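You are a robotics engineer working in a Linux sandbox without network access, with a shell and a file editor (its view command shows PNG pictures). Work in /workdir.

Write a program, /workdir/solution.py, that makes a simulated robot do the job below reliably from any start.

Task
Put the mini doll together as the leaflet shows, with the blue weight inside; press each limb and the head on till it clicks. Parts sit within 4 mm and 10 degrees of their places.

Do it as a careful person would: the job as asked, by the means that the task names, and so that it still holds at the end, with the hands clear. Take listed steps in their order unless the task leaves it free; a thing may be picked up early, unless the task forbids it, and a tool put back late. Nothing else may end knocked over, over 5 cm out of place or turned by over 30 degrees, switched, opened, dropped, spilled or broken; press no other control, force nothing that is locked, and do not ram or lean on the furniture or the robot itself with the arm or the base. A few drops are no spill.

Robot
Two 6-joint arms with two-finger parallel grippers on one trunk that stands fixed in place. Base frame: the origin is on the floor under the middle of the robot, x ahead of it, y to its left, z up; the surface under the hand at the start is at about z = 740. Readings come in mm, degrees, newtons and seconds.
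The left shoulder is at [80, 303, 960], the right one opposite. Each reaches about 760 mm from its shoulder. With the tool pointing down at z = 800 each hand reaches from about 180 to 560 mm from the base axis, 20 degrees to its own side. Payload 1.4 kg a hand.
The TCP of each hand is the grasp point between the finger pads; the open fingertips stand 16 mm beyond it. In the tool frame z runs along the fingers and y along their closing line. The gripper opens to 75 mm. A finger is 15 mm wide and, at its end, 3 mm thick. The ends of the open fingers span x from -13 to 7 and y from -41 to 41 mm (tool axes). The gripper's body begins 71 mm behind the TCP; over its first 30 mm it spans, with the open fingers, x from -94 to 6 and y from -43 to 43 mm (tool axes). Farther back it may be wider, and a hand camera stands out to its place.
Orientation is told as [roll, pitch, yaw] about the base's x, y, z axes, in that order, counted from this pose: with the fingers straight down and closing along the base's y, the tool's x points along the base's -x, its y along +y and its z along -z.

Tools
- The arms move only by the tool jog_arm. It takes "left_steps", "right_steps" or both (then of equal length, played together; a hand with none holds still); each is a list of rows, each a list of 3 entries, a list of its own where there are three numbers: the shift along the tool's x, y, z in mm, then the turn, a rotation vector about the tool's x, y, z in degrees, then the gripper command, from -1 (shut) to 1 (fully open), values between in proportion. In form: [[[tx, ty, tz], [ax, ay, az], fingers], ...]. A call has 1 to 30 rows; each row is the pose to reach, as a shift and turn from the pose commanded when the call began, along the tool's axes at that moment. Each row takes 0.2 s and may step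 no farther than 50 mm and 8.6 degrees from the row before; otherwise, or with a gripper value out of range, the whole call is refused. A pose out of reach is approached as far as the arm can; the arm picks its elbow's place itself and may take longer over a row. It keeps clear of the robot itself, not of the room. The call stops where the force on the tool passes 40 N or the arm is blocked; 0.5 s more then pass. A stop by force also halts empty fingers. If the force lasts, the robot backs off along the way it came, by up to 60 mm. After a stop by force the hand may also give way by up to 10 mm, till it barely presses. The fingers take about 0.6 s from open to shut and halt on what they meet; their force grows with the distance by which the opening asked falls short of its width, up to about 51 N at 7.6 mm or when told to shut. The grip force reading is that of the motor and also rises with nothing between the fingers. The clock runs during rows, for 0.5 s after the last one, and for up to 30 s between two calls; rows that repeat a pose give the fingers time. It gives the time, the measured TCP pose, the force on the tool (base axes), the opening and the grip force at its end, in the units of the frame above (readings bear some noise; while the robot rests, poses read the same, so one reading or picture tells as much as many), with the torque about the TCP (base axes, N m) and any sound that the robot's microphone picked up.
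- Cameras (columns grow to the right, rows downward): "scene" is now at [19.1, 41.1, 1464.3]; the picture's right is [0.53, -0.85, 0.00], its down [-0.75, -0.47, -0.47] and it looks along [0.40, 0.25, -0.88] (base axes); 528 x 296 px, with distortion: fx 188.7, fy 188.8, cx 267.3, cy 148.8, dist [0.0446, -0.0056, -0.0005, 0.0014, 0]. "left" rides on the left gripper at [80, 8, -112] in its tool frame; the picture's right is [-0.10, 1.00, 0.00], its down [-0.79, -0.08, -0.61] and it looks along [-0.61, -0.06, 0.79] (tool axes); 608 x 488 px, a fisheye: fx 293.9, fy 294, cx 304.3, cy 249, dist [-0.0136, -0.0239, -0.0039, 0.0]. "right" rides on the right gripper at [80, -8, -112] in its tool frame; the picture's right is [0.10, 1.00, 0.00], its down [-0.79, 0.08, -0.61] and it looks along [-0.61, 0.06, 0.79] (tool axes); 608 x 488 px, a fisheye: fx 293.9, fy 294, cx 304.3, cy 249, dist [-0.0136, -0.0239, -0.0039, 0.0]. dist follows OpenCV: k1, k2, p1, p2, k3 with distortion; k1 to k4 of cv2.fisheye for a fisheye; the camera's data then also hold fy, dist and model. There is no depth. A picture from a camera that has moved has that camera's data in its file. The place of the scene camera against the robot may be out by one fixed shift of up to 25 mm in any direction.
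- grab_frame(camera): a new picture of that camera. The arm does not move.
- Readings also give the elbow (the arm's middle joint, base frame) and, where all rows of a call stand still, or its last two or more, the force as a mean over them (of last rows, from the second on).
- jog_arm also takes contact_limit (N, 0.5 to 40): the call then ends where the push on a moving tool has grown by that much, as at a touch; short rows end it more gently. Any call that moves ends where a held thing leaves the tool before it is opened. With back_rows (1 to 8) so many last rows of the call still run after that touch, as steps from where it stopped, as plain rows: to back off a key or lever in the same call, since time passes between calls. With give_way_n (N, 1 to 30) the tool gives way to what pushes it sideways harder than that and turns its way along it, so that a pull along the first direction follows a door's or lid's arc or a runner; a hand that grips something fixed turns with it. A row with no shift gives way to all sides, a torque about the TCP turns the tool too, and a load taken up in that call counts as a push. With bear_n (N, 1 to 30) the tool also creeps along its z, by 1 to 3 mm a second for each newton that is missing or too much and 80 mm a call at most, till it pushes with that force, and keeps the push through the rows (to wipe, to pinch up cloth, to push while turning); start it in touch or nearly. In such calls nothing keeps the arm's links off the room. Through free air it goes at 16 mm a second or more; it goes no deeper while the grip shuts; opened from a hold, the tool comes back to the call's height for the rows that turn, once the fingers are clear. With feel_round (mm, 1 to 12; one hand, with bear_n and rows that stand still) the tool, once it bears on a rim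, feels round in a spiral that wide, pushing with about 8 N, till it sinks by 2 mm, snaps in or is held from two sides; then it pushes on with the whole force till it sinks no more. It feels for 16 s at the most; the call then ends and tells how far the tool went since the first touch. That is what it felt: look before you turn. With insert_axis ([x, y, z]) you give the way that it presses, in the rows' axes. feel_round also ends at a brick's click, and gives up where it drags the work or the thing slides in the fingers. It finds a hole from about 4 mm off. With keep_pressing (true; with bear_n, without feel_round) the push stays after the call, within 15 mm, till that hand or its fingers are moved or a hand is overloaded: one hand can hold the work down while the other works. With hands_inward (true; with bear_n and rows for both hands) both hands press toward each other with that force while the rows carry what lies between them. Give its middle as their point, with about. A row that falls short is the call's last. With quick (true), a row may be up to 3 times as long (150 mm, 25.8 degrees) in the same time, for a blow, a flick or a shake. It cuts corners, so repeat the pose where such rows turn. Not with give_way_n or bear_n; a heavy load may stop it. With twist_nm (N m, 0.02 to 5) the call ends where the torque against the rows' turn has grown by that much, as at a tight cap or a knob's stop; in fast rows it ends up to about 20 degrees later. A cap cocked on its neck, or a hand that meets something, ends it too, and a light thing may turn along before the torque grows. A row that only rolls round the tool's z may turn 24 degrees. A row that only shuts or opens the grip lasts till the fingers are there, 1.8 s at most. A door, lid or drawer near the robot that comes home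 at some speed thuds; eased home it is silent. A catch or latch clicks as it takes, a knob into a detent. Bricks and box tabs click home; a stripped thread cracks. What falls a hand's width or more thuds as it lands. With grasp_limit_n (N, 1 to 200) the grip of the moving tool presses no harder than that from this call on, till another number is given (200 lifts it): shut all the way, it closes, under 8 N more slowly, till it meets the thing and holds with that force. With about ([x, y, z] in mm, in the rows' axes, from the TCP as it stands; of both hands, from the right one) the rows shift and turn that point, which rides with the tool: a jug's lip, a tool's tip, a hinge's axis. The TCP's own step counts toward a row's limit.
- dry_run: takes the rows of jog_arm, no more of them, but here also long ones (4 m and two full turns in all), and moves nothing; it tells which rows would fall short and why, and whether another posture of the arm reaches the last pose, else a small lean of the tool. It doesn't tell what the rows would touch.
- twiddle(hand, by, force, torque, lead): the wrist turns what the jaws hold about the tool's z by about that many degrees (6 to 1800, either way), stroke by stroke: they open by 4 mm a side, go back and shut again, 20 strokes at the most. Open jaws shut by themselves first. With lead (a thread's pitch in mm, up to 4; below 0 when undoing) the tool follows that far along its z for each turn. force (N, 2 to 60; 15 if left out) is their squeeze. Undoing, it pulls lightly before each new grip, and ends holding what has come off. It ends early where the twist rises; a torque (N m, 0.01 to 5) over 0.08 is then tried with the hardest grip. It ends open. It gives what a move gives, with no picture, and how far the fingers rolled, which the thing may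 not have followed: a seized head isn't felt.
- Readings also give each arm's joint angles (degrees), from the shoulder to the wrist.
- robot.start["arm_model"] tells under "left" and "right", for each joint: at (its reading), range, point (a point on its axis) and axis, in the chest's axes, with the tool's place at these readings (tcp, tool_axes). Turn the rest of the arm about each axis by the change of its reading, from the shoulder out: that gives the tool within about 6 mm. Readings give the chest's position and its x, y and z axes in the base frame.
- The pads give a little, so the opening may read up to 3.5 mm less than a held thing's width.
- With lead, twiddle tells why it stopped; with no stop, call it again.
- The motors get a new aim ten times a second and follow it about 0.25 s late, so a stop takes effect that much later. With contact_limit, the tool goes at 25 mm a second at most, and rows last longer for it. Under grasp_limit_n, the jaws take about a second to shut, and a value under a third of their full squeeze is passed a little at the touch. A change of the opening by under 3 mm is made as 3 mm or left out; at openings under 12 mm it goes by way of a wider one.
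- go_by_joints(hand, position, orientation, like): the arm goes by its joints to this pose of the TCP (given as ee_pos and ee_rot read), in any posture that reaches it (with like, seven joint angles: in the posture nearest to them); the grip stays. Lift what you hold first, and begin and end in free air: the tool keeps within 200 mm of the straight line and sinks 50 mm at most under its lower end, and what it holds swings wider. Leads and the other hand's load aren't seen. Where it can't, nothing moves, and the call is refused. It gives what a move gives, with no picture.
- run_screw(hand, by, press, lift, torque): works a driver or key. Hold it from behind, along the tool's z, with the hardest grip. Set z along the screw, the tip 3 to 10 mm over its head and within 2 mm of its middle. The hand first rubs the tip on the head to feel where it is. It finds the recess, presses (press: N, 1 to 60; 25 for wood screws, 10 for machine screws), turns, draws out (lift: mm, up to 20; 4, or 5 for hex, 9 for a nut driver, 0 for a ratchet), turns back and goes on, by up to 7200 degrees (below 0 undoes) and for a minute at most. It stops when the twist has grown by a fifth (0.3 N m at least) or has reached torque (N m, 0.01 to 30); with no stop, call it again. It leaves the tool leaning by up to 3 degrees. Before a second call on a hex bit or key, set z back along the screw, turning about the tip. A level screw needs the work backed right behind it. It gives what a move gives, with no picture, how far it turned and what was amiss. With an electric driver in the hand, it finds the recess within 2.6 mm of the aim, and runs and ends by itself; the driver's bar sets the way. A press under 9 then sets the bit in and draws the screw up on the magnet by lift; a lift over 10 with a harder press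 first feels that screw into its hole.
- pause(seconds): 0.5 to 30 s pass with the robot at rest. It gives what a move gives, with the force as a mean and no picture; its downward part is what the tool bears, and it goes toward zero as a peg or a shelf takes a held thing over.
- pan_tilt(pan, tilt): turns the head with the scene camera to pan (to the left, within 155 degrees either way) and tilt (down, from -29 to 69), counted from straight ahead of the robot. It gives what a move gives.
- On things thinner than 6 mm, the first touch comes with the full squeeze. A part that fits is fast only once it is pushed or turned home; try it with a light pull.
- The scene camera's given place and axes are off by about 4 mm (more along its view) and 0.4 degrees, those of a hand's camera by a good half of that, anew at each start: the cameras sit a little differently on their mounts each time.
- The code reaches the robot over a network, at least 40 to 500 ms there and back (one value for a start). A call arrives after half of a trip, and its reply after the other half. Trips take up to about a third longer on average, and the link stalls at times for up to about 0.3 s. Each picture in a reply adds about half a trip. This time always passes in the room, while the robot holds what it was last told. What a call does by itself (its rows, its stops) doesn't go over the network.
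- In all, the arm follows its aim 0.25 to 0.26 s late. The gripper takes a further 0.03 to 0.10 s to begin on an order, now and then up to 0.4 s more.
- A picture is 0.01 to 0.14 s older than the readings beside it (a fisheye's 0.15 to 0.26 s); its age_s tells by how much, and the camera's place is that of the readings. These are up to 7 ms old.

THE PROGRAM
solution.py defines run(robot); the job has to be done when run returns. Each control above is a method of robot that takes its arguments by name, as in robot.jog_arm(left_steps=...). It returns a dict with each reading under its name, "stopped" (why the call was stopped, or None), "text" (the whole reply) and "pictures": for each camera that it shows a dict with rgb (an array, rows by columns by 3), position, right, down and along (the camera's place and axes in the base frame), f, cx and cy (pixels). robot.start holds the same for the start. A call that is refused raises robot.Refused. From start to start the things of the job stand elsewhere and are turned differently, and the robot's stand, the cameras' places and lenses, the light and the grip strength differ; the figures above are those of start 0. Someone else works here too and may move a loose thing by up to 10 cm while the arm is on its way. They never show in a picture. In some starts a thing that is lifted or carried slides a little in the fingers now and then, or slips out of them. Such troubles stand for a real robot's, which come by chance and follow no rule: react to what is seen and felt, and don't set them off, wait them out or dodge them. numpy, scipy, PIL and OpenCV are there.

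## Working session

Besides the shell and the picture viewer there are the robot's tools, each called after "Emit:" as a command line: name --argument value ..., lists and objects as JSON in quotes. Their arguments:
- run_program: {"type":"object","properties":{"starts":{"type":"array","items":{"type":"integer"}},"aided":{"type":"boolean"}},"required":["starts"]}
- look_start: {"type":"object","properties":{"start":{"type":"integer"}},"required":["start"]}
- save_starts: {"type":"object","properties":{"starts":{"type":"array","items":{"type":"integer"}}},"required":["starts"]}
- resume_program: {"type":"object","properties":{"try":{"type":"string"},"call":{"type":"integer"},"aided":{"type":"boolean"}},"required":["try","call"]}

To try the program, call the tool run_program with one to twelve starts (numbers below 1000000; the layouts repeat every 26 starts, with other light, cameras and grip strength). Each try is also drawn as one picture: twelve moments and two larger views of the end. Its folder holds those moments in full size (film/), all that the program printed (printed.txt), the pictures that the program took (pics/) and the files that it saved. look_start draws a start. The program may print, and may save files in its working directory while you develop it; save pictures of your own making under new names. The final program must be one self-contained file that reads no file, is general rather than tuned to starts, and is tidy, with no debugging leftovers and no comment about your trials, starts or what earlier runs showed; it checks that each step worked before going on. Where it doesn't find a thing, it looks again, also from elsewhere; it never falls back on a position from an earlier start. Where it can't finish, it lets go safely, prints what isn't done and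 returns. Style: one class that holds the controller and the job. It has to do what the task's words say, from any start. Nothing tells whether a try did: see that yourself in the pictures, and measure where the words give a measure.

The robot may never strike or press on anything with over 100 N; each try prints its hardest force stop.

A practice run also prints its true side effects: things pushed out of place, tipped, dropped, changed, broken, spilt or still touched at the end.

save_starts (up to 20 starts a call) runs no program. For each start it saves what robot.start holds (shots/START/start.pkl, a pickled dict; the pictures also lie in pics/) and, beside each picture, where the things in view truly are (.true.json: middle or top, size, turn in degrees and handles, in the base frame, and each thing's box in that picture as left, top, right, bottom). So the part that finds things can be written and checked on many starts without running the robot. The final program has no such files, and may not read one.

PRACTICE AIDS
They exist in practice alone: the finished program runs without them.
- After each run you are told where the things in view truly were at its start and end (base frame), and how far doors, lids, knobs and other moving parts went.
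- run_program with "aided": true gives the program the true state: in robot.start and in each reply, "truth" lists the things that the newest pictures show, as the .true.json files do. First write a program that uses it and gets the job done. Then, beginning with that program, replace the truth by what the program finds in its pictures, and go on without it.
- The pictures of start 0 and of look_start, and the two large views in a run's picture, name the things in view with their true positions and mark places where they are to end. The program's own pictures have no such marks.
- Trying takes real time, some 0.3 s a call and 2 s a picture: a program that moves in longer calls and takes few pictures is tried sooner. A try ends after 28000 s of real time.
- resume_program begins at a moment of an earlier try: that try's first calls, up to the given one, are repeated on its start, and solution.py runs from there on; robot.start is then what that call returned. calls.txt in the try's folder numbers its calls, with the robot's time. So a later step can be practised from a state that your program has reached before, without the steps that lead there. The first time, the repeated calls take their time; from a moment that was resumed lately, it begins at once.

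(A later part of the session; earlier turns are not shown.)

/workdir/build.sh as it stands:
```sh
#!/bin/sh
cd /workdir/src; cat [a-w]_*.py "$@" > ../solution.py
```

```bash
cd /workdir; cat src/n_*.py src/o_*.py
```

```text
    # --------------------------------------------------------------- handling

    def find_in_place(self, hand, part):
        """Looks at a part that is about to be touched, which must not have gone far."""
        before = self.where(part)
        if not self.look(hand, part):
            self.slacken(hand, 4)
            if not self.look(hand, part, any_way=True):
                if part.pose is not None:
                    self.forget(part)
                raise Setback("the %s is not where it was" % part.kind)
        change = twist_of(inverse(before) @ self.where(part))
        if norm(change[:3]) > 40 or norm(change[3:]) > 25:
            raise Setback("the %s has moved" % part.kind)

    def gentle(self, part):
        """The squeeze with which a part is carried; it is harder for one that has to be set right."""
        return 3 if part is self.soother else min(5 + 2 * len(self.family(part)), 16) * (1 + part.awry)

    def grip(self, hand, part, grasp, squeeze):
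        """Comes down on a part, looking on the way, and shuts the fingers on it."""
        hand.asked = HOLDS[part.kind][0]
        top = HOVER if joint_margin(self.joints_for(hand, raised(self.where(part) @ grasp, HOVER))) > 1 else LOW_HOVER
        self.travel(hand, raised(self.where(part) @ grasp, top))
        for heights, step in (((top, 40), 12), ((40, 14), 8), ((14, 0), 4)):
            self.find_in_place(hand, part)
            goal = self.where(part) @ grasp
            if self.spare(hand, goal, hand.asked, self.family(part)) < 0:
                raise Setback("no room to take the %s" % part.kind)
            self.check(hand, self.slide(hand, *raised(goal, np.array(heights)), step=step))
        self.look(hand, part)
        self.settle(hand, self.where(part) @ grasp)
        self.check(hand, self.set_grip(hand, 0, squeeze))
        if hand.opening < 3:
            raise Setback("the fingers missed the %s" % part.kind)
        self.put_in_fingers(hand, part)

    def inspect(self, hand, part):
        """Finds how a part sits in the fingers, in which it may have slid; tells whether it shows."""
        for mm, degrees in ((1, 3), (4, 12), (7, 30)):
            self.loosen(part, mm, degrees)
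            if self.look(hand, part):
                return True
            self.check(hand, True)
        return False

    def pick(self, hand, part, grasp):
        self.park(self.other(hand))
        if part.parent is hand:
            return
        part.awry = not lies_as_usual(part.kind, self.where(part))
        self.grip(hand, part, grasp, self.gentle(part))
        self.hand_over(part, hand)
        self.inspect(hand, part)
        self.check(hand, self.slide(hand, raised(self.where(hand), 30), step=8))

    def release(self, hand, part):
        """Opens the fingers round a part, which settles as they do, and looks at it."""
        self.set_grip(hand, HOLDS[part.kind][0])
        self.slacken(hand, 1)
        self.loosen(self.root(part), 1, 2)
        self.look(hand, part)

    def withdraw(self, hand, back=0):
        """Backs off by so much and rises clear."""
        clear, hand.way_out = self.where(hand) @ shift(0, 0, -back), None
        self.slide(hand, clear, raised(clear, HOVER - back), step=8)

    def put_down(self, hand, part, station):
        """Sets the held part down till it bears on the table."""
        def goal(height):
            return raised(station @ inverse(part.pose), height)

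        self.travel(hand, goal(30))
        for height, step in ((16, 8), (7, 5)):
            self.inspect(hand, part)
            if self.spare(hand, goal(0), hand.opening, self.family(part)) < 0:
                raise Setback("no room to set the %s down" % part.kind)
            self.check(hand, self.slide(hand, goal(height), step=step))
        self.settle(hand, goal(6))
        self.check(hand, self.slide(hand, goal(-6), step=3, learn=False))
        self.play([(hand, np.array([hand.q + hand.bias] * 3))])
        self.hand_over(part, None)
        self.loosen(part, 1.5, 4)
        self.put_on_table(part)
        self.release(hand, part)
        self.withdraw(hand)
        if lies_as_usual(part.kind, station) and not part.awry:
            self.loosen(part, 1, 2)
            self.find_in_place(hand, part)
        elif part.pose is not None:
            self.forget(part)

    def drag(self, hand, part, lane):
        """Lays the shut fingertips over a part and draws it along, from the first of two poses to the second."""
        lane = inverse(self.where(part)) @ lane
        self.park(self.other(hand))
        hand.asked = 0
        for height in (LOW_HOVER, 15):
            self.travel(hand, raised(self.where(part) @ lane[0], height))
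            self.find_in_place(hand, part)
        self.slide(hand, *raised(self.where(part) @ lane, -28), step=3, learn=False)
        self.forget(part)
        self.withdraw(hand)
        self.set_grip(hand, OPEN)

    # ------------------------------------------------------------- assembling

    def aimed(self, plan, gap, aside=0):
        """Tool pose at which the held part is so far out of its seat."""
        return self.where(self.torso) @ shift(plan.job.out * gap + aside) @ plan.seat @ inverse(plan.part.pose)

    def offset(self, plan):
        """How far the part is out of its seat and how far aside, in the torso's frame, and by how much it is turned."""
        pose = inverse(self.where(self.torso)) @ self.where(plan.part)
        away, turned = pose[:3, 3] - plan.seat[:3, 3], norm(twist_of(inverse(plan.seat) @ pose)[3:])
        return away @ plan.job.out, away - plan.job.out * (away @ plan.job.out), turned

    def check_grasp(self, plan, allowance):
        """The part has to sit in the fingers so that the hand can bring it home."""
        hand, part, job = plan.hand, plan.part, plan.job
        lane = np.array([self.aimed(plan, gap) for gap in (RELEASE * (part is self.weight), job.entry + RUN_UP)])
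        if min(self.spare(hand, lane, hand.opening, [part]), tilt_of(lane[0]) - job.tilts[0] + 6) + allowance < 0:
            part.firm = False
            raise Setback("the %s has slid in the fingers" % part.kind)

    def watch(self, plan, touched=0.0):
        """The cameras look at the part and the doll, which may have given way where they were touched."""
        for doubt in (touched, touched + 1.5, touched + 4):
            self.loosen(plan.part, 0.1 + doubt, 0.3 + 2.5 * doubt)
            self.loosen(self.torso, 0.1 + doubt, 0.3 + 2 * doubt)
            seen = {}
            for hand in plan.watchers:
                self.slacken(hand, 0.15 + min(touched, 0.5))
                self.look(hand, self.torso, plan.part)
                seen[hand] = {part for part in self.parts if part.fit and part.fit.good}
            self.check(plan.hand, True)
            together = doubt > touched or plan.holder or plan.part is self.soother
            if (set.union(*seen.values()) if together else seen[plan.watchers[0]]) >= {self.torso, plan.part}:
                return
        raise Setback("lost sight of the %s or of the doll" % plan.part.kind)

    def observe(self, plan):
        """The other hand lends its camera, from the side."""
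        helper, job = self.other(plan.hand), plan.job
        lane = [self.where(plan.hand), self.aimed(plan, job.entry), raised(self.aimed(plan, 0), HOVER)]
        lane = self.body(plan.hand, np.array(lane), plan.hand.opening)
        points = apply(self.where(self.torso), plan.seat[:3, 3] + np.outer(job.entry + np.array([0, -20, 50]), job.out))
        sight = points[0] - (self.aimed(plan, job.entry) @ plan.hand.mount)[:3, 3]
        tool = self.viewpoint(helper, points, 160, 70 if job.out[2] else 55, lane.reshape(-1, 4), sight)[1]
        if tool is not None:
            self.travel(helper, tool)
            plan.watchers.insert(0, helper)

    def hold(self, plan):
        """The other hand takes the torso and holds it down; for the soother, it puts a finger behind the head."""
        helper, site, job = self.other(plan.hand), self.where(self.torso), plan.job
        cost, blocked = self.assess(helper, site @ job.holds, OPEN, self.family(self.torso), [plan.part])
        apart = arm_gaps(self.body(helper, site @ job.holds, OPEN),
                         self.body(plan.hand, self.aimed(plan, 0), plan.hand.opening))
        cost += 10 * self.bother(blocked) + 2 * np.clip(1 - apart / 30, 0, 2) ** 2 + 3 * (apart < 10)
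        cost += (25 if job.kind in LIMBS else 1) * job.holds[:, 1, 1] ** 2
        if cost.min() > 10:
            raise Setback("no room to hold the doll")
        pose, plan.holder, plan.watchers = shift(job.out) @ job.holds[cost.argmin()], helper, [helper, plan.hand]
        if job.kind in LIMBS:
            self.grip(helper, self.torso, pose, FIRM)
            self.put_on_table(self.torso)
        else:
            helper.asked = OPEN
            self.travel(helper, raised(site @ pose, 50))
            self.watch(plan, 2)
            self.check(helper, self.slide(helper, *raised(self.where(self.torso) @ pose, np.array([50, 0])), step=4))
        self.watch(plan, 0.7)

    def engage(self, plan):
        """Strokes towards the seat, each aimed by how the last one missed, till the part has entered."""
        hand, entry, aim, touched = plan.hand, plan.job.entry, np.zeros(3), 0
        for attempt in range(16):
            self.check_grasp(plan, 3)
            self.check(hand, self.slide(hand, self.aimed(plan, entry + 12, aim), step=4))
            self.check(hand, self.slide(hand, self.aimed(plan, entry + 3, aim), step=1.5, learn=False))
            self.watch(plan, touched)
            gap, aside, _ = self.offset(plan)
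            touched = 0.5 * (norm(aside) < plan.job.play + min(0.15 * attempt, 0.9) and not self.clicked)
            if touched:
                self.check(hand, self.slide(hand, self.aimed(plan, entry - 6, aim), step=1.2, learn=False))
            if touched and not self.clicked:
                self.watch(plan, touched)
                gap, aside, _ = self.offset(plan)
            if self.clicked or (gap < entry - 2.5 and (plan.part is not self.soother or norm(aside) < 2.3)):
                return
            aim -= aside * max(1 / (attempt + 1.5), 0.3)
        raise Setback("the %s won't enter" % plan.part.kind)

    def pulse(self, plan, force, lean):
        """One push on the part, with the holder pushing back. Leaning keeps the hands' bodies apart."""
        site = self.where(self.torso)
        push, point = -force * site[:3, :3] @ plan.job.out, apply(site, plan.seat[:3, 3])
        leads = [(plan.hand, self.strain(plan.hand, push, point))]
        if plan.holder:
            leads.append((plan.holder, self.strain(plan.holder, -0.7 * push, point)
                          + self.strain(plan.holder, -0.4 * force * UP * (plan.job.kind in LIMBS), site[:3, 3])))
        shares, plans = np.r_[np.linspace(0, 1, 8), 1, 1, np.linspace(1, 0, 7)], []
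        for hand, lead in leads:
            tools = forward(hand.name, backward(hand.name, hand.command) + lead * shares[:, None])
            plans.append((hand, backward(hand.name, tools @ turn(1, -lean * shares))))
        return self.play(plans)

    def press(self, plan):
        """Pushes harder and harder till the part clicks, and enters it anew where it has come askew."""
        lean, (force, most) = 0, (3, 12) if plan.part is self.soother else (8, 28)
        for _ in range(12):
            gap, aside, turned = self.offset(plan)
            if not self.clicked and (gap > plan.job.entry - 2 or norm(aside) > 2 or turned > 4):
                self.check(plan.hand, self.slide(plan.hand, self.aimed(plan, gap, aside), step=1.5, learn=False))
                self.engage(plan)
            done = self.clicked or self.pulse(plan, force, lean)
            if self.clicked:
                return
            force, lean = (min(force + 3, most), lean) if done else (force, min(lean + 6, 18))
            self.watch(plan, 0.7)
        raise Setback("the %s doesn't click" % plan.part.kind)

    def seated(self, plan):
        """Whether the picture just taken, or one from elsewhere, shows the part at its place."""
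        for slope in (None, 50, 25, 65, 40):
            if slope:
                self.loosen(self.torso, 1, 2)
                self.visit(apply(self.where(plan.part), plan.part.model.middle)[None], 170, slope, self.torso, plan.part)
            if self.torso.pose is None:
                return False
            if plan.part.fit and plan.part.fit.good:
                gap, aside, turned = self.offset(plan)
                if np.hypot(gap, norm(aside)) < 4 and turned < 10:
                    return True
        return False

    def assemble(self, plan):
        """Takes the part, brings it to its seat, makes it fast and lets go."""
        hand, part, job = plan.hand, plan.part, plan.job
        plan.holder, plan.watchers, part.firm = None, [hand], True
        self.pick(hand, part, plan.grasp)
        self.travel(hand, raised(self.aimed(plan, job.entry + RUN_UP), 50 - 35 * job.out[2]))
        shows = self.inspect(hand, part)
        self.find_in_place(hand, self.torso)
        self.check_grasp(plan, 0 if shows else -np.inf)
        self.check(hand, self.slide(hand, raised(self.aimed(plan, job.entry + RUN_UP), 12 - 12 * job.out[2]), step=8))
        if part is self.soother:
            self.hold(plan)
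        else:
            self.observe(plan)
            self.watch(plan, 2)
        hand.way_out, self.clicked = self.where(self.torso)[:3, :3] @ job.out * (job.entry + 20), False
        self.engage(plan)
        if part is self.weight:
            self.slide(hand, self.aimed(plan, RELEASE), step=4, learn=False)
        elif not self.clicked:
            self.check(hand, self.set_grip(hand, 0, 10 if part is self.soother else FIRM))
            self.watch(plan, 0.5)
            if job.kind in LIMBS:
                self.hold(plan)
            self.press(plan)
        self.leave(plan)

    def undo(self, plan):
        """The part is not at its place after all, so its job is to be done again."""
        self.forget(plan.part)
        self.done.remove(plan)
        self.jobs = sorted(self.jobs + [plan.job], key=lambda job: job.rank)

    def leave(self, plan):
        """Lets go of the part and of the doll, and checks that the part stays at its place."""
        hand, part, light = plan.hand, plan.part, plan.part is self.soother
        self.assume(part, self.torso, plan.seat, 1, 3)
        self.jobs.remove(plan.job)
        self.done.append(plan)
        self.shaken = True
        if light:
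            self.withdraw(plan.holder)
            self.park(plan.holder)
        self.release(hand, part)
        seen = part.fit.good
        self.withdraw(hand, 25 * light)
        self.look(hand, self.torso, part)
        if plan.holder and not light:
            self.park(hand)
            self.release(plan.holder, self.torso)
            self.withdraw(plan.holder)
        if not (seen or self.seated(plan)):
            self.undo(plan)
            raise Setback("the %s is not at its place" % part.kind)

    # ---------------------------------------------------------- the whole job

    def recover(self):
        """After a setback: draws a part back from its seat, lets go of whatever is not carried, and rises."""
        self.rest()
        for hand in sorted(self.hands, key=lambda h: not self.held(h)):
            hand.failures.append(self.where(hand))
            if self.held(hand) and hand.opening < 3:
                self.forget(self.held(hand))
            if hand.asked == 0 and not self.held(hand):
                self.play([(hand, np.linspace(backward(hand.name, hand.command), hand.q, 5))])
                self.set_grip(hand, hand.wide)
            if hand.way_out is not None:
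                self.slide(hand, shift(hand.way_out) @ self.where(hand), step=4)
            if self.held(hand):
                self.set_grip(hand, 0, self.gentle(self.held(hand)))
            if self.where(hand)[2, 3] < TABLE + 2 * HOVER:
                self.withdraw(hand)
            if hand.adrift:
                self.anchor(hand, np.clip(hand.q, JOINT_LOW + 2, JOINT_HIGH - 2))
            hand.way_out = None
        if self.torso.pose is not None and not self.torso.parent:
            self.loosen(self.torso, 2, 4)

    def review(self):
        """Looks whether all that shows on the doll is still at its place; what isn't is to be done again."""
        for plan in self.done[::-1]:
            hidden = plan.part is self.weight and self.head.parent is self.torso
            if not (hidden or self.seated(plan)):
                self.undo(plan)
        self.shaken = False

    def step(self):
        """Does the next thing that is to be done."""
        if not self.shots:
            self.survey()
        elif self.missing():
            if not self.search(*self.missing()):
                self.setbacks += 4
                raise Setback("not found: " + ", ".join(part.kind for part in self.missing()))
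        elif self.unsure():
            self.confirm(self.unsure()[0])
        elif self.shaken and self.where(self.torso)[2, 2] > 0.95 and not self.carried():
            self.review()
        else:
            plan = self.prepare()
            if plan:
                self.assemble(plan)
                self.setbacks, self.shaken = 0, not self.jobs
                for part in self.parts:
                    part.moves = 0
                for hand in self.hands:
                    hand.failures = []

    def let_go(self, part):
        """Lowers a held part where it is, as far as there is room, and opens the fingers."""
        hand = part.parent
        tools = raised(self.where(hand), -np.arange(0, 300, 3))
        free = np.cumprod(self.clearance(hand, self.joints_for(hand, tools)) > -1).sum()
        self.slide(hand, tools[max(free - 1, 0)], step=4, learn=False)
        self.set_grip(hand, hand.wide)
        self.forget(part)
        self.withdraw(hand)

    def finish(self):
        """Sets down what is still held and takes both hands clear."""
        for attempt in range(5):
            try:
                if self.carried():
                    (self.restage if attempt < 3 else self.let_go)(self.carried())
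                if not self.carried():
                    for hand in sorted(self.hands, key=lambda h: -self.where(h)[2, 3]):
                        self.park(hand)
                    return
            except (Setback, self.robot.Refused):
                self.recover()

    def run(self):
        for _ in range(120):
            if self.setbacks > 14 or not (self.jobs or self.shaken):
                break
            try:
                self.step()
            except (Setback, self.robot.Refused) as setback:
                print("Setback:", setback)
                self.setbacks += 1
                self.recover()
        self.finish()
        print("Not fitted: " + ", ".join(job.kind for job in self.jobs) if self.jobs else "The doll is put together.")


def run(robot):
    DollMaker(robot).run()
```

```bash
cd /workdir; ./build.sh x_dev.py; cat src/x_dev.py | head -130; cat dev/fake.py; cat dev/q.sh
```

```text
import pickle, time, os, sys, types
sys.modules['rec'] = types.ModuleType('rec'); sys.modules['rec'].Record = Record; Record.__module__ = 'rec'
np.set_printoptions(precision=2, suppress=True, linewidth=190)


def true_pose(t):
    c = np.array(t['centre'], float); n = t['name'].split()[-1]
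    if n in ('torso', 'head'):
        return n, shift(c[0], c[1], TABLE) @ turn(2, t['yaw'] - 90) @ shift(-2.2 * (n == 'head'), 0, 0)
    if n == 'leg':
        return n, shift(c[0], c[1], TABLE) @ turn(2, t['yaw'] + 173.3) @ shift(-40, 0, 0) @ REST[n]
    if n == 'arm':
        n, s = ('left arm', 1) if t['tilt'] == 94 else ('right arm', -1)
        return n, shift(c[0], c[1], TABLE) @ turn(2, t['yaw'] + 90 * s) @ shift(-22.5, 20 * s, 0) @ REST[n]
    return n, shift(c[0], c[1], TABLE)


class Counting:
    def __init__(s, robot):
        s.r = robot; s.start = robot.start; s.Refused = robot.Refused; s.n = 0; s.last = robot.start; s.truth = robot.start.get('truth')
    def __getattr__(s, k):
        def f(**kw):
            s.n += 1; s.last = getattr(s.r, k)(**kw)
            if s.last.get('truth'): s.truth = s.last['truth']
            if s.last.get('stopped'): print('#%d STOPPED' % s.n, s.last['stopped'])
            extra = [l for l in s.last['text'].split('\n') if not l.startswith(('left', 'right', 'clock', 'chest', 'head pan', 'stops so far', 'stopped in'))]
            extra += [l for l in s.last['text'].split('\n') if 'reach' in l]
            if extra and k != 'grab_frame': print('#%d' % s.n, k, extra)
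            return s.last
        return f


class Trial(DollMaker):
    quiet = True
    def __init__(s, robot):
        os.makedirs('dbg', exist_ok=True)
        if 'BLOB' in globals():
            s.robot = Counting(robot); s.models = build_models(); s.load(BLOB)
        else: super().__init__(Counting(robot))
    def say(s, *a): print('#%d' % s.robot.n, *a)
    def state(s, full):
        return pickle.dumps({k: v for k, v in s.__dict__.items() if k not in ('robot', 'models', 'view', 'shots', 'plan') and (full or k != 'room')}, 4)
    def dump(s, name):
        for p in s.parts: p.model = None
        views = [h.__dict__.pop('view', None) for h in s.hands]
        open('dbg/%s.pkl' % name, 'wb').write(pickle.dumps((s.robot.n, s.state(not name.isdigit()))))
        for p in s.parts: p.model = s.models[p.kind]
        for h, v in zip(s.hands, views): h.view = v
    def load(s, blob):
        s.robot.n, st = pickle.loads(blob); s.__dict__.update(pickle.loads(st)); s.shots = [None]; s.clicked = False; s.__dict__.setdefault('shaken', False)
        for j in s.jobs:
            for k in list_jobs(s.models):
                if k.kind == j.kind and norm(k.seats[0, :3, 3] - j.seats[0, :3, 3]) < 12: j.__dict__.update(k.__dict__)
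        for h in s.hands: h.__dict__.setdefault('failures', []); h.view = Record(focal=np.array([294., 294]), centre=np.array([304., 246]), lens=[0, -.0039, -.0239, -.0136, 1], green=np.zeros((488, 608)))
        for p in s.parts: p.model = s.models[p.kind]; p.__dict__.setdefault('awry', False)
    def snapshot(s, hand):
        v = super().snapshot(hand); s.dump('%04d' % s.robot.n)
        pickle.dump(dict(s.robot.last['pictures'][hand.name], rgb=cv2.imencode('.png', v.rgb)[1], hand=hand.name), open('dbg/%04d.pic' % s.robot.n, 'wb'))
        return v
    def draw(s, view):
        k = 2; im = cv2.resize((255 * (view.rgb / 255.) ** .7).astype(np.uint8), None, fx=k, fy=k, interpolation=cv2.INTER_CUBIC)
        for p in s.known():
            l = outline(view, p.model, s.expectation(view, p).pose, s.surroundings(view, p))
            if len(l.point) < 3: continue
            find_edges(view, l, 3)
            for uv, q, o in zip(project(view, l.point), l.sure, l.offset):
                cv2.circle(im, tuple(np.round(uv * k + .5).astype(int).tolist()), 1, (80, 80, 255) if q < .3 else (0, 255, 0) if abs(o) < 1 else (255, 0, 0), -1)
        cv2.imwrite('dbg/%04d_%s.jpg' % (s.robot.n, view.hand.name), im[..., ::-1])
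    def look(s, hand, *wanted, **kw):
        r = super().look(hand, *wanted, **kw); s.draw(hand.view)
        s.say('look', hand.name, r, ' '.join('%s%s:%.2f/%d/%d' % ('' if p.fit.good else '!', p.kind.replace(' ', '')[:5], p.fit.match, p.fit.shown, p.fit.oddness) for p in s.known() if p.fit and p.fit.shown > 15))
        return r
    def settle(s, hand, goal):
        n = s.robot.n; super().settle(hand, goal); m = twist_about(s.where(hand)[:3, 3], goal @ inverse(s.where(hand)))
        if norm(m[:3]) > 2: s.say('settle', hand.name, s.robot.n - n, m)
    def follow(s, hand, path, learn=True, extra=0.):
        q0, c0 = hand.q.copy(), backward(hand.name, hand.command); r = super().follow(hand, path, learn, extra)
        with open('dbg/follow.txt', 'a') as f: print(s.robot.n, hand.index, int(learn), len(path), *np.r_[q0, c0, path[-1], backward(hand.name, hand.command), hand.q].round(3), file=f)
        return r
    def from_truth(s, things):
        for t in things:
            k, P = true_pose(t)
            for p in s.parts:
                if p.kind == k and (p.pose is None or norm(p.pose[:3, 3] - P[:3, 3]) < 20):
                    if p.pose is None: s.assume(p, None, P, 2, 3); s.put_on_table(p)
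                    break
    def refresh_map(s):
        if s.shots[0] is not None: super().refresh_map()
    def pick(s, hand, part, grasp):
        s.say('PICK', hand.name, part.kind, 'at', twist_of(s.where(part)), 'tilt %.0f' % tilt_of(s.where(part) @ grasp)); super().pick(hand, part, grasp)
        s.say('picked', hand.opening, twist_of(grasp @ part.pose))
    def put_down(s, hand, part, station):
        s.say('PUT', twist_of(station)); super().put_down(hand, part, station); s.say('put', part.pose is not None and twist_of(inverse(station) @ s.where(part)))
    def watch(s, plan, touched=0.):
        a = twist_of(inverse(s.where(s.torso) @ plan.seat) @ s.where(plan.part)); super().watch(plan, touched)
        s.say('read', a[:3], 'seen', twist_of(inverse(s.where(s.torso) @ plan.seat) @ s.where(plan.part)), 'F', plan.hand.force)
    def prepare(s):
        s.dump('P%04d' % s.robot.n); return super().prepare()
    def hold(s, plan):
        s.plan = plan; s.dump('hold%04d' % s.robot.n); s.say('HOLD'); super().hold(plan)
    def pulse(s, plan, *a):
        r = super().pulse(plan, *a); s.say('pulse', plan.job.kind, a, r, 'SNAP' * s.clicked); return r
    def press(s, plan):
        s.plan = plan; s.dump('press%04d' % s.robot.n); super().press(plan)
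    def assemble(s, plan):
        s.say('JOB', plan.job.kind); super().assemble(plan); s.say('done', plan.job.kind, twist_of(inverse(plan.seat) @ plan.part.pose))
    def recover(s):
        import traceback; s.say('RECOVER', [(f.name, f.lineno) for f in traceback.extract_tb(sys.exc_info()[2])][2:]); super().recover()
    def forget(s, part):
        s.say('FORGET', part.kind); super().forget(part)
    def accept(s, view, part, fit, anew):
        super().accept(view, part, fit, anew)
        if anew: s.say('FOUND', part.kind, twist_of(s.where(part)).round(), 'merit %.2f' % fit.merit)


def run(robot):
    os.makedirs('dbg', exist_ok=True); out = sys.stdout; sys.stdout = open('dbg/log.txt', 'w', 1)
    try: Trial(robot).run()
    finally:
        sys.stdout = out; lines = open('dbg/log.txt').read().split('\n')
        print('; '.join(l[9:] for l in lines if l.startswith('Setback'))[:400], '|', lines[-2])
from off import *
import time,traceback
class Fake(DollMaker):
    def setup(s,n,seed=0):
        s.room,poses=pickle.load(open('/workdir/tmp/room%d.pkl'%n,'rb')); s.log=[]; s.n=n; s.film=[]; s.random=np.random.default_rng(seed); s.calls=0; s.looks=0
        T=truth(n); d=np.median([min((p[:3,3]-P[:3,3] for k,P in T),key=norm) for p in poses if p is not None],0)*(1,1,0)
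        for p,P in zip(s.parts,poses):
            if P is None: P=shift(d)@max((Q for k,Q in T if k==p.kind),key=lambda Q:min(norm(Q[:3,3]+d-x[:3,3]) for x in poses if x is not None))
            P=shift(P[0,3],P[1,3],TABLE)@turn(2,azimuth(P[:3,0]))@REST[p.kind]; s.assume(p,None,P,1,1)
        for h in s.hands: h.q=s.joints_for(h,s.home(h)); h.command=forward(h.name,h.q); h.parked=True; h.adrift=False; h.band*=0; h.view=Record(focal=np.array([294., 294]), centre=np.array([304., 246]), lens=[0, -.0039, -.0239, -.0136, 1], green=np.zeros((488, 608)))
    def survey(s): pass
    def refresh_map(s): pass
    def put_on_table(s,part):
        P=s.where(part)
        if (P@inverse(REST[part.kind]))[2,2]>.9: part.pose=shift(P[0,3],P[1,3],TABLE)@turn(2,azimuth(P[:3,0]))@REST[part.kind]
    def look(s,hand,*w,**k):
        s.looks+=1
        for p in s.parts: p.fit=Record(good=True)
        return True
    def follow(s,hand,path,learn=True,extra=0):
        s.calls+=1; m=joint_margin(path).min()
        if m<0: s.log.append('LIMIT%.0f'%m)
        hand.q=path[-1].copy(); hand.command=forward(hand.name,hand.q); hand.opening=hand.asked or hand.opening; return True
    def play(s,plans,**o): s.clicked=True; return True
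    def watch(s,plan,t=0):
        s.looks+=2
        pass
    def strain(s,*a): return np.zeros(6)
    def set_grip(s,hand,o,*a,**k): hand.opening=o or max(hand.asked-26,8); hand.asked=o; return True
    def shot(s): s.film.append(([(p.kind,moved_balls(s.where(p),p.model.balls)) for p in s.known()],[s.body(h,s.where(h),h.opening) for h in s.hands],s.log[-1]))
    def pick(s,hand,part,grasp):
        s.log.append('%s:%s(%d)'%(hand.name[0].upper(),part.kind.replace('left ','l').replace('right ','r'),round(float(tilt_of(s.where(part)@grasp))))); super().pick(hand,part,grasp); s.shot()
    def put_down(s,hand,part,st):
        s.log[-1]+='>%d,%d,%d'%(st[0,3],st[1,3],azimuth(st[:3,0])); super().put_down(hand,part,st); s.shot()
    def engage(s,plan):
        super().engage(plan); s.log[-1]+='*%d%s'%(tilt_of(s.where(plan.hand)),'' if len(plan.watchers)>1 else ' NOOBS'); s.shot()
        g=ball_gaps(*[s.body(h,s.where(h),h.opening) for h in s.hands]).min()
        if g<10: s.log.append('ARMS%.0f'%g)
    def hold(s,plan):
        super().hold(plan)
        if plan.part is s.soother:
            t=inverse(s.where(s.torso))@s.where(plan.holder)
            s.log.append('HOLD(tilt%d head%d apart%.0f)'%(tilt_of(t),azimuth(t[:3,1])-90,ball_gaps(s.body(plan.holder,s.where(plan.holder),56),s.body(plan.hand,s.aimed(plan,0),10)).min()))
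    def route(s,hand,goal):
        path=super().route(hand,goal); c=s.clearance(hand,path).min()
        if c<3:
            cs=s.clearance(hand,path); k=cs.argmin(); b=s.body(hand,forward(hand.name,path[k]),hand.opening if s.held(hand) else hand.asked); room,parts=s.gaps(b,s.family(s.held(hand)) if s.held(hand) else ()); o=s.other(hand)
            s.log.append('CLOSE%.0f[%s %d/%d room%.0f %s%.0f arms%.0f]'%(c,hand.name[0],k,len(path),room,s.parts[parts.argmin()].kind,parts.min(),ball_gaps(b,s.body(o,s.where(o),o.opening)).min()))
        return path
def draw(s):
    ims=[]
    for parts,hands,name in s.film:
        r=s.room; im=cv2.resize(np.dstack([(r.tall<0)*155,(r.edge>0)*60+r.flat*30,r.flat*(r.edge<=0)*100]).astype(np.uint8)[10:95,45:145],None,fx=4,fy=4,interpolation=0)
        def circ(b,c,t): 
            for x,y,z,q in b: cv2.circle(im,(int((y+455)*.4),int((x+5)*.4)),int(q*.4),c,t)
        for k,b in parts: circ(b,{'weight':(255,100,0),'soother':(255,255,0),'torso':(255,255,255),'head':(50,80,160)}.get(k,(120,160,255)),-1)
        for b in hands: circ(b[::2],(160,160,160),1)
        ims.append(im[::-1,::-1].copy())
    sheet(ims,[f[2] for f in s.film],n=5)
def job(n,seed=0,show=False):
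    s=maker(survey_replies(0)[0],Fake); s.setup(n,seed); t=time.time()
    try:
        for i in range(24):
            if not s.jobs: break
            plan=s.prepare()
            if plan:
                s.assemble(plan)
                for p in s.parts: p.moves=0
    except Setback as e:
        s.log.append('SETBACK %s'%e)
        if show: traceback.print_exc()
    print('%2d %3.0fs moves %d left %d |'%(n,time.time()-t,sum('>' in l for l in s.log),len(s.jobs)),' '.join(s.log),flush=True)
    if show: draw(s); print(s.calls,s.looks)
    return s
def j2(n): job(n%26,n//26)
if __name__=='__main__':
    if len(sys.argv)==2: job(int(sys.argv[1])%26,int(sys.argv[1])//26,True)
    else:
        from multiprocessing import Pool
        Pool(2).map(j2,[int(a) for a in sys.argv[1:]] or range(26),1)
#!/bin/sh
# q.sh RUN: the main events of every start of a run
for d in /workdir/runs/$1*; do [ -f $d/dbg/log.txt ] && cp $d/dbg/log.txt $d/printed.txt; echo "== $d"; sed '/^Traceback/,$d' $d/printed.txt | grep -v -e ' look ' -e ' read ' -e ' settle ' -e 'heard: snap' -e ' picked ' -e ' put ' -e ' HOLD' -e ' JOB ' -e ' done ' -e 'SNAP$'| awk '/DROPPED|PICK/{p=1} p' | sed "s/  */ /g; s/\([0-9]\)\.[0-9]* /\1 /g; s/\([0-9]\)\.[0-9]*\]/\1]/g; s/'centre': //g; s/'yaw': //g; s/'tilt': /t/g; s/\.0,/,/g; s/('\([a-z_]*\)', [0-9]*)/\1/g; s/ at \[[^]]*\]//g" | cut -c1-130 | awk '{k=$0; sub(/^#[0-9]* /,"",k); if(k==a||k==b){}else print; b=a; a=k}' | tr "\n" ";"; echo; done
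```

```bash
cd /workdir/dev; export OMP_NUM_THREADS=1 OPENBLAS_NUM_THREADS=1; (timeout 560 python fake.py 0 1 2 3 4 5 6 7 8 9 10 11 12 > ../tmp/f1.txt 2>&1 &) ; timeout 560 python fake.py 13 14 15 16 17 18 19 20 21 22 23 24 25 > ../tmp/f2.txt 2>&1; sleep 15; cat ../tmp/f1.txt ../tmp/f2.txt | cut -c1-220
```

```text
 0  71s moves 3 left 0 | R:torso(24)>457,-137,-171 L:weight(40)*39 L:leg(48)*47 L:leg(24)>415,251,-111 R:leg(48)*47 L:rarm(48)*44 L:larm(32)>393,121,-118 R:larm(48)*44 L:head(40)*39 L:soother(-24) HOLD(tilt31 head-104 ap
 1  75s moves 4 left 0 | L:torso(8)>476,134,-171 L:weight(16)*16 R:leg(48)*48 R:leg(32)>639,-32,179 L:leg(48)*48 L:rarm(48)*44 R:larm(24)>529,30,-100 R:larm(48)*44 L:soother(40)>508,-33,73 R:head(40)*39 R:soother(-24) HO
 2  62s moves 5 left 0 | L:torso(24)>520,106,167 L:weight(40)*39 L:leg(48)*47 L:soother(24)>484,224,-107 R:leg(48)*48 R:larm(24)>565,-51,-139 R:larm(48)*44 L:rarm(32)>607,206,118 L:rarm(48)*44 R:head(24)>496,-45,134 L:he
 3  91s moves 4 left 0 | L:torso(24)>448,135,-175 L:weight(16)*16 L:leg(0)>354,155,-126 R:leg(48)*47 L:leg(24)>287,-138,34 L:leg(44)*44 CLOSE2[r 5/8 room34 weight39 arms12] R:larm(48)*44 L:rarm(24)>380,-27,166 L:rarm(48)
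 4  52s moves 2 left 0 | L:torso(32)>459,-122,-165 L:weight(40)*39 L:leg(48)*48 R:leg(48)*48 L:rarm(48)*44 L:larm(32)>457,33,168 R:larm(48)*43 L:head(40)*39 L:soother(-32) HOLD(tilt43 head-104 apart75)*57
 5  63s moves 4 left 0 | L:torso(24)>469,66,171 L:weight(16)*16 R:leg(48)*48 L:leg(48)*48 L:rarm(48)*44 R:larm(48)>559,-7,-93 R:larm(48)*44 R:head(56)>377,233,66 R:soother(40)>585,-143,81 L:head(16)*15 R:soother(-24) HOL
 6  84s moves 4 left 0 | R:torso(24)>442,-219,176 R:weight(40)*39 L:leg(48)*47 R:torso(40)>420,141,-157 R:leg(16)>349,13,-88 R:leg(48)*48 L:rarm(48)*44 R:larm(24)>466,-40,-156 R:larm(48)*44 R:head(32)*31 R:soother(-24) H
 7  73s moves 5 left 0 | L:torso(24)>524,67,-176 L:weight(60)>585,139,-54 L:weight(24)*23 R:leg(48)*48 L:leg(48)*48 R:larm(48)>635,-152,-136 R:larm(48)*44 L:rarm(32)>644,205,131 L:rarm(48)*44 R:soother(32)>527,-94,95 R:h
 8  69s moves 4 left 0 | L:torso(24)>474,187,178 L:weight(16)*15 R:leg(48)*48 L:torso(32)>495,-43,-174 L:leg(48)*48 L:larm(40)>637,0,-127 R:larm(48)*44 L:rarm(24)>594,110,144 L:rarm(48)*44 R:head(32)*31 L:soother(-24) HO
 9  60s moves 4 left 0 | R:torso(40)>537,50,169 L:weight(32)*31 L:leg(48)*48 R:head(24)>497,-192,-124 R:leg(48)*47 L:rarm(48)*44 R:larm(32)>611,-109,-115 R:larm(48)*44 L:soother(44)>527,181,-25 R:head(40)*40 L:soother(-2
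10  52s moves 3 left 0 | R:torso(40)>487,103,-177 L:weight(16)*16 R:leg(48)*47 L:leg(48)*48 R:larm(48)*44 L:rarm(32)>653,324,153 L:rarm(48)*44 R:soother(32)>551,-82,-71 L:head(44)*43 R:soother(-24) HOLD(tilt55 head89 apa
11  39s moves 2 left 0 | L:torso(24)>498,30,163 L:weight(24)*24 R:leg(48)*48 L:leg(48)*47 L:rarm(48)*44 L:larm(44)>413,-65,-78 R:larm(48)*43 R:head(32)*31 L:soother(-24) HOLD(tilt55 head-89 apart87)*66
13  59s moves 5 left 0 | L:torso(32)>530,-30,-174 R:weight(52)*52 R:leg(48)*47 L:leg(48)*48 R:larm(32)>663,-154,-127 R:larm(48)*44 L:rarm(32)>612,93,117 L:rarm(48)*44 R:head(40)>584,-275,-118 R:soother(48)>515,-388,-87 R
14  65s moves 5 left 0 | R:torso(24)>514,-179,-174 L:weight(64)>558,-90,34 R:weight(24)*24 L:leg(48)*47 R:leg(48)*47 R:larm(48)>650,-66,-119 R:larm(48)*44 L:rarm(32)>597,162,111 L:rarm(48)*44 R:soother(44)>496,8,-42 R:he
16  60s moves 3 left 0 | L:torso(24)>485,163,176 L:weight(16)*16 R:leg(48)*47 L:leg(48)*48 L:rarm(48) CLOSE2[l 11/13 room2 right arm69 arms519] CLOSE2[l 0/9 room2 torso63 arms518]*44 L:larm(48)>427,-31,-124 R:larm(48)*44
15  73s moves 5 left 0 | L:torso(-8)>529,58,-172 L:weight(52)*51 L:leg(48)*48 L:leg(40)>577,-55,173 R:leg(48)*47 R:larm(44)>548,-35,-112 R:larm(48)*44 L:rarm(16)>557,273,96 L:rarm(48)*44 R:soother(40)>503,-130,42 R:head(
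17  35s moves 3 left 0 | L:torso(16)>459,42,172 L:weight(56)*55 R:leg(48)*47 L:leg(48)*47 L:rarm(48)*44 R:larm(40)>540,-67,-119 R:larm(48)*44 L:soother(52)>569,215,22 R:head(24)*23 L:soother(-24) HOLD(tilt56 head-89 apar
18  62s moves 4 left 0 | R:torso(32)>481,91,179 L:weight(24)*24 L:leg(48)*47 R:leg(48)*48 R:larm(44)>479,-27,-113 R:larm(48)*44 L:rarm(24)>598,246,121 L:rarm(48)*44 L:soother(24)>485,268,64 R:head(60)*60 L:soother(-24) H
19  63s moves 4 left 0 | L:torso(24)>495,126,-176 L:weight(16)*15 L:leg(48)*47 L:leg(24)>471,292,-123 R:leg(48)*47 R:larm(32)>555,-15,-119 R:larm(48)*44 L:rarm(8)>555,188,94 L:rarm(48)*44 R:head(44)*43 R:soother(-24) HOL
20  58s moves 2 left 0 | L:torso(24)>453,204,178 L:weight(16)*15 R:leg(48)*47 L:leg(44)*43 R:larm(48)*44 L:rarm(48)*44 L:head(32)>502,27,-104 L:head(16)*16 R:soother(-24) CLOSE2[l 12/14 room122 head33 arms52] HOLD(tilt31
21  59s moves 4 left 0 | L:torso(24)>532,127,172 L:weight(24)*23 L:leg(48)*47 R:leg(48)*48 R:larm(48)>646,-46,-130 R:larm(48)*44 L:rarm(40)>603,278,122 L:rarm(48)*44 R:soother(48)>524,-77,23 R:head(48)*47 R:soother(-24) 
22  69s moves 4 left 0 | R:torso(24)>474,-119,179 L:weight(40)*39 L:leg(48)*47 R:leg(48)*47 L:rarm(48)*44 R:larm(32)>595,-140,-103 R:larm(48)*43 L:head(32)>489,45,-112 L:soother(40)>541,139,-26 R:head(24)*23 L:soother(-2
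23  87s moves 4 left 0 | L:torso(24)>466,17,-157 L:weight(-16)*-16 R:leg(48)*47 L:leg(16)>302,384,-104 L:leg(48)*48 L:larm(40) CLOSE0[l 13/14 room0 left arm69 arms529]>282,269,-77 CLOSE0[l 0/10 room0 right arm50 arms529]
24  52s moves 2 left 0 | L:torso(16)>496,139,179 L:weight(16)*16 L:leg(48)*48 R:leg(48)*48 L:rarm(48)*44 R:larm(48)*44 L:soother(44)>516,-58,-54 L:head(24)*23 R:soother(-24) HOLD(tilt43 head-255 apart82)*65
25  33s moves 2 left 0 | R:torso(16)>492,-139,-177 L:weight(44)*44 R:leg(48)*47 L:leg(48)*48 L:rarm(48)*44 R:larm(32)>595,0,-104 R:larm(48)*44 R:head(40)*39 L:soother(-24) HOLD(tilt43 head-104 apart82)*66
```

```bash
cd /workdir/dev; export OMP_NUM_THREADS=1 OPENBLAS_NUM_THREADS=1; cat ../tmp/f1.txt | tail -2 | cut -c1-200; timeout 300 python fake.py 12 | cut -c1-400
```

```text
10  52s moves 3 left 0 | R:torso(40)>487,103,-177 L:weight(16)*16 R:leg(48)*47 L:leg(48)*48 R:larm(48)*44 L:rarm(32)>653,324,153 L:rarm(48)*44 R:soother(32)>551,-82,-71 L:head(44)*43 R:soother(-24) HO
11  39s moves 2 left 0 | L:torso(24)>498,30,163 L:weight(24)*24 R:leg(48)*48 L:leg(48)*47 L:rarm(48)*44 L:larm(44)>413,-65,-78 R:larm(48)*43 R:head(32)*31 L:soother(-24) HOLD(tilt55 head-89 apart87)*6
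12  36s moves 3 left 0 | L:torso(24)>469,134,-164 L:weight(24)*24 R:leg(44)*44 CLOSE2[l 9/11 room97 weight39 arms12] L:leg(44)*44 CLOSE2[r 10/12 room60 weight39 arms12] L:rarm(24)>551,208,121 L:rarm(48)*44 L:larm(32)>455,-52,-67 R:larm(48)*44 L:head(24)*23 R:soother(-24) HOLD(tilt56 head89 apart87)*65
149 174
```

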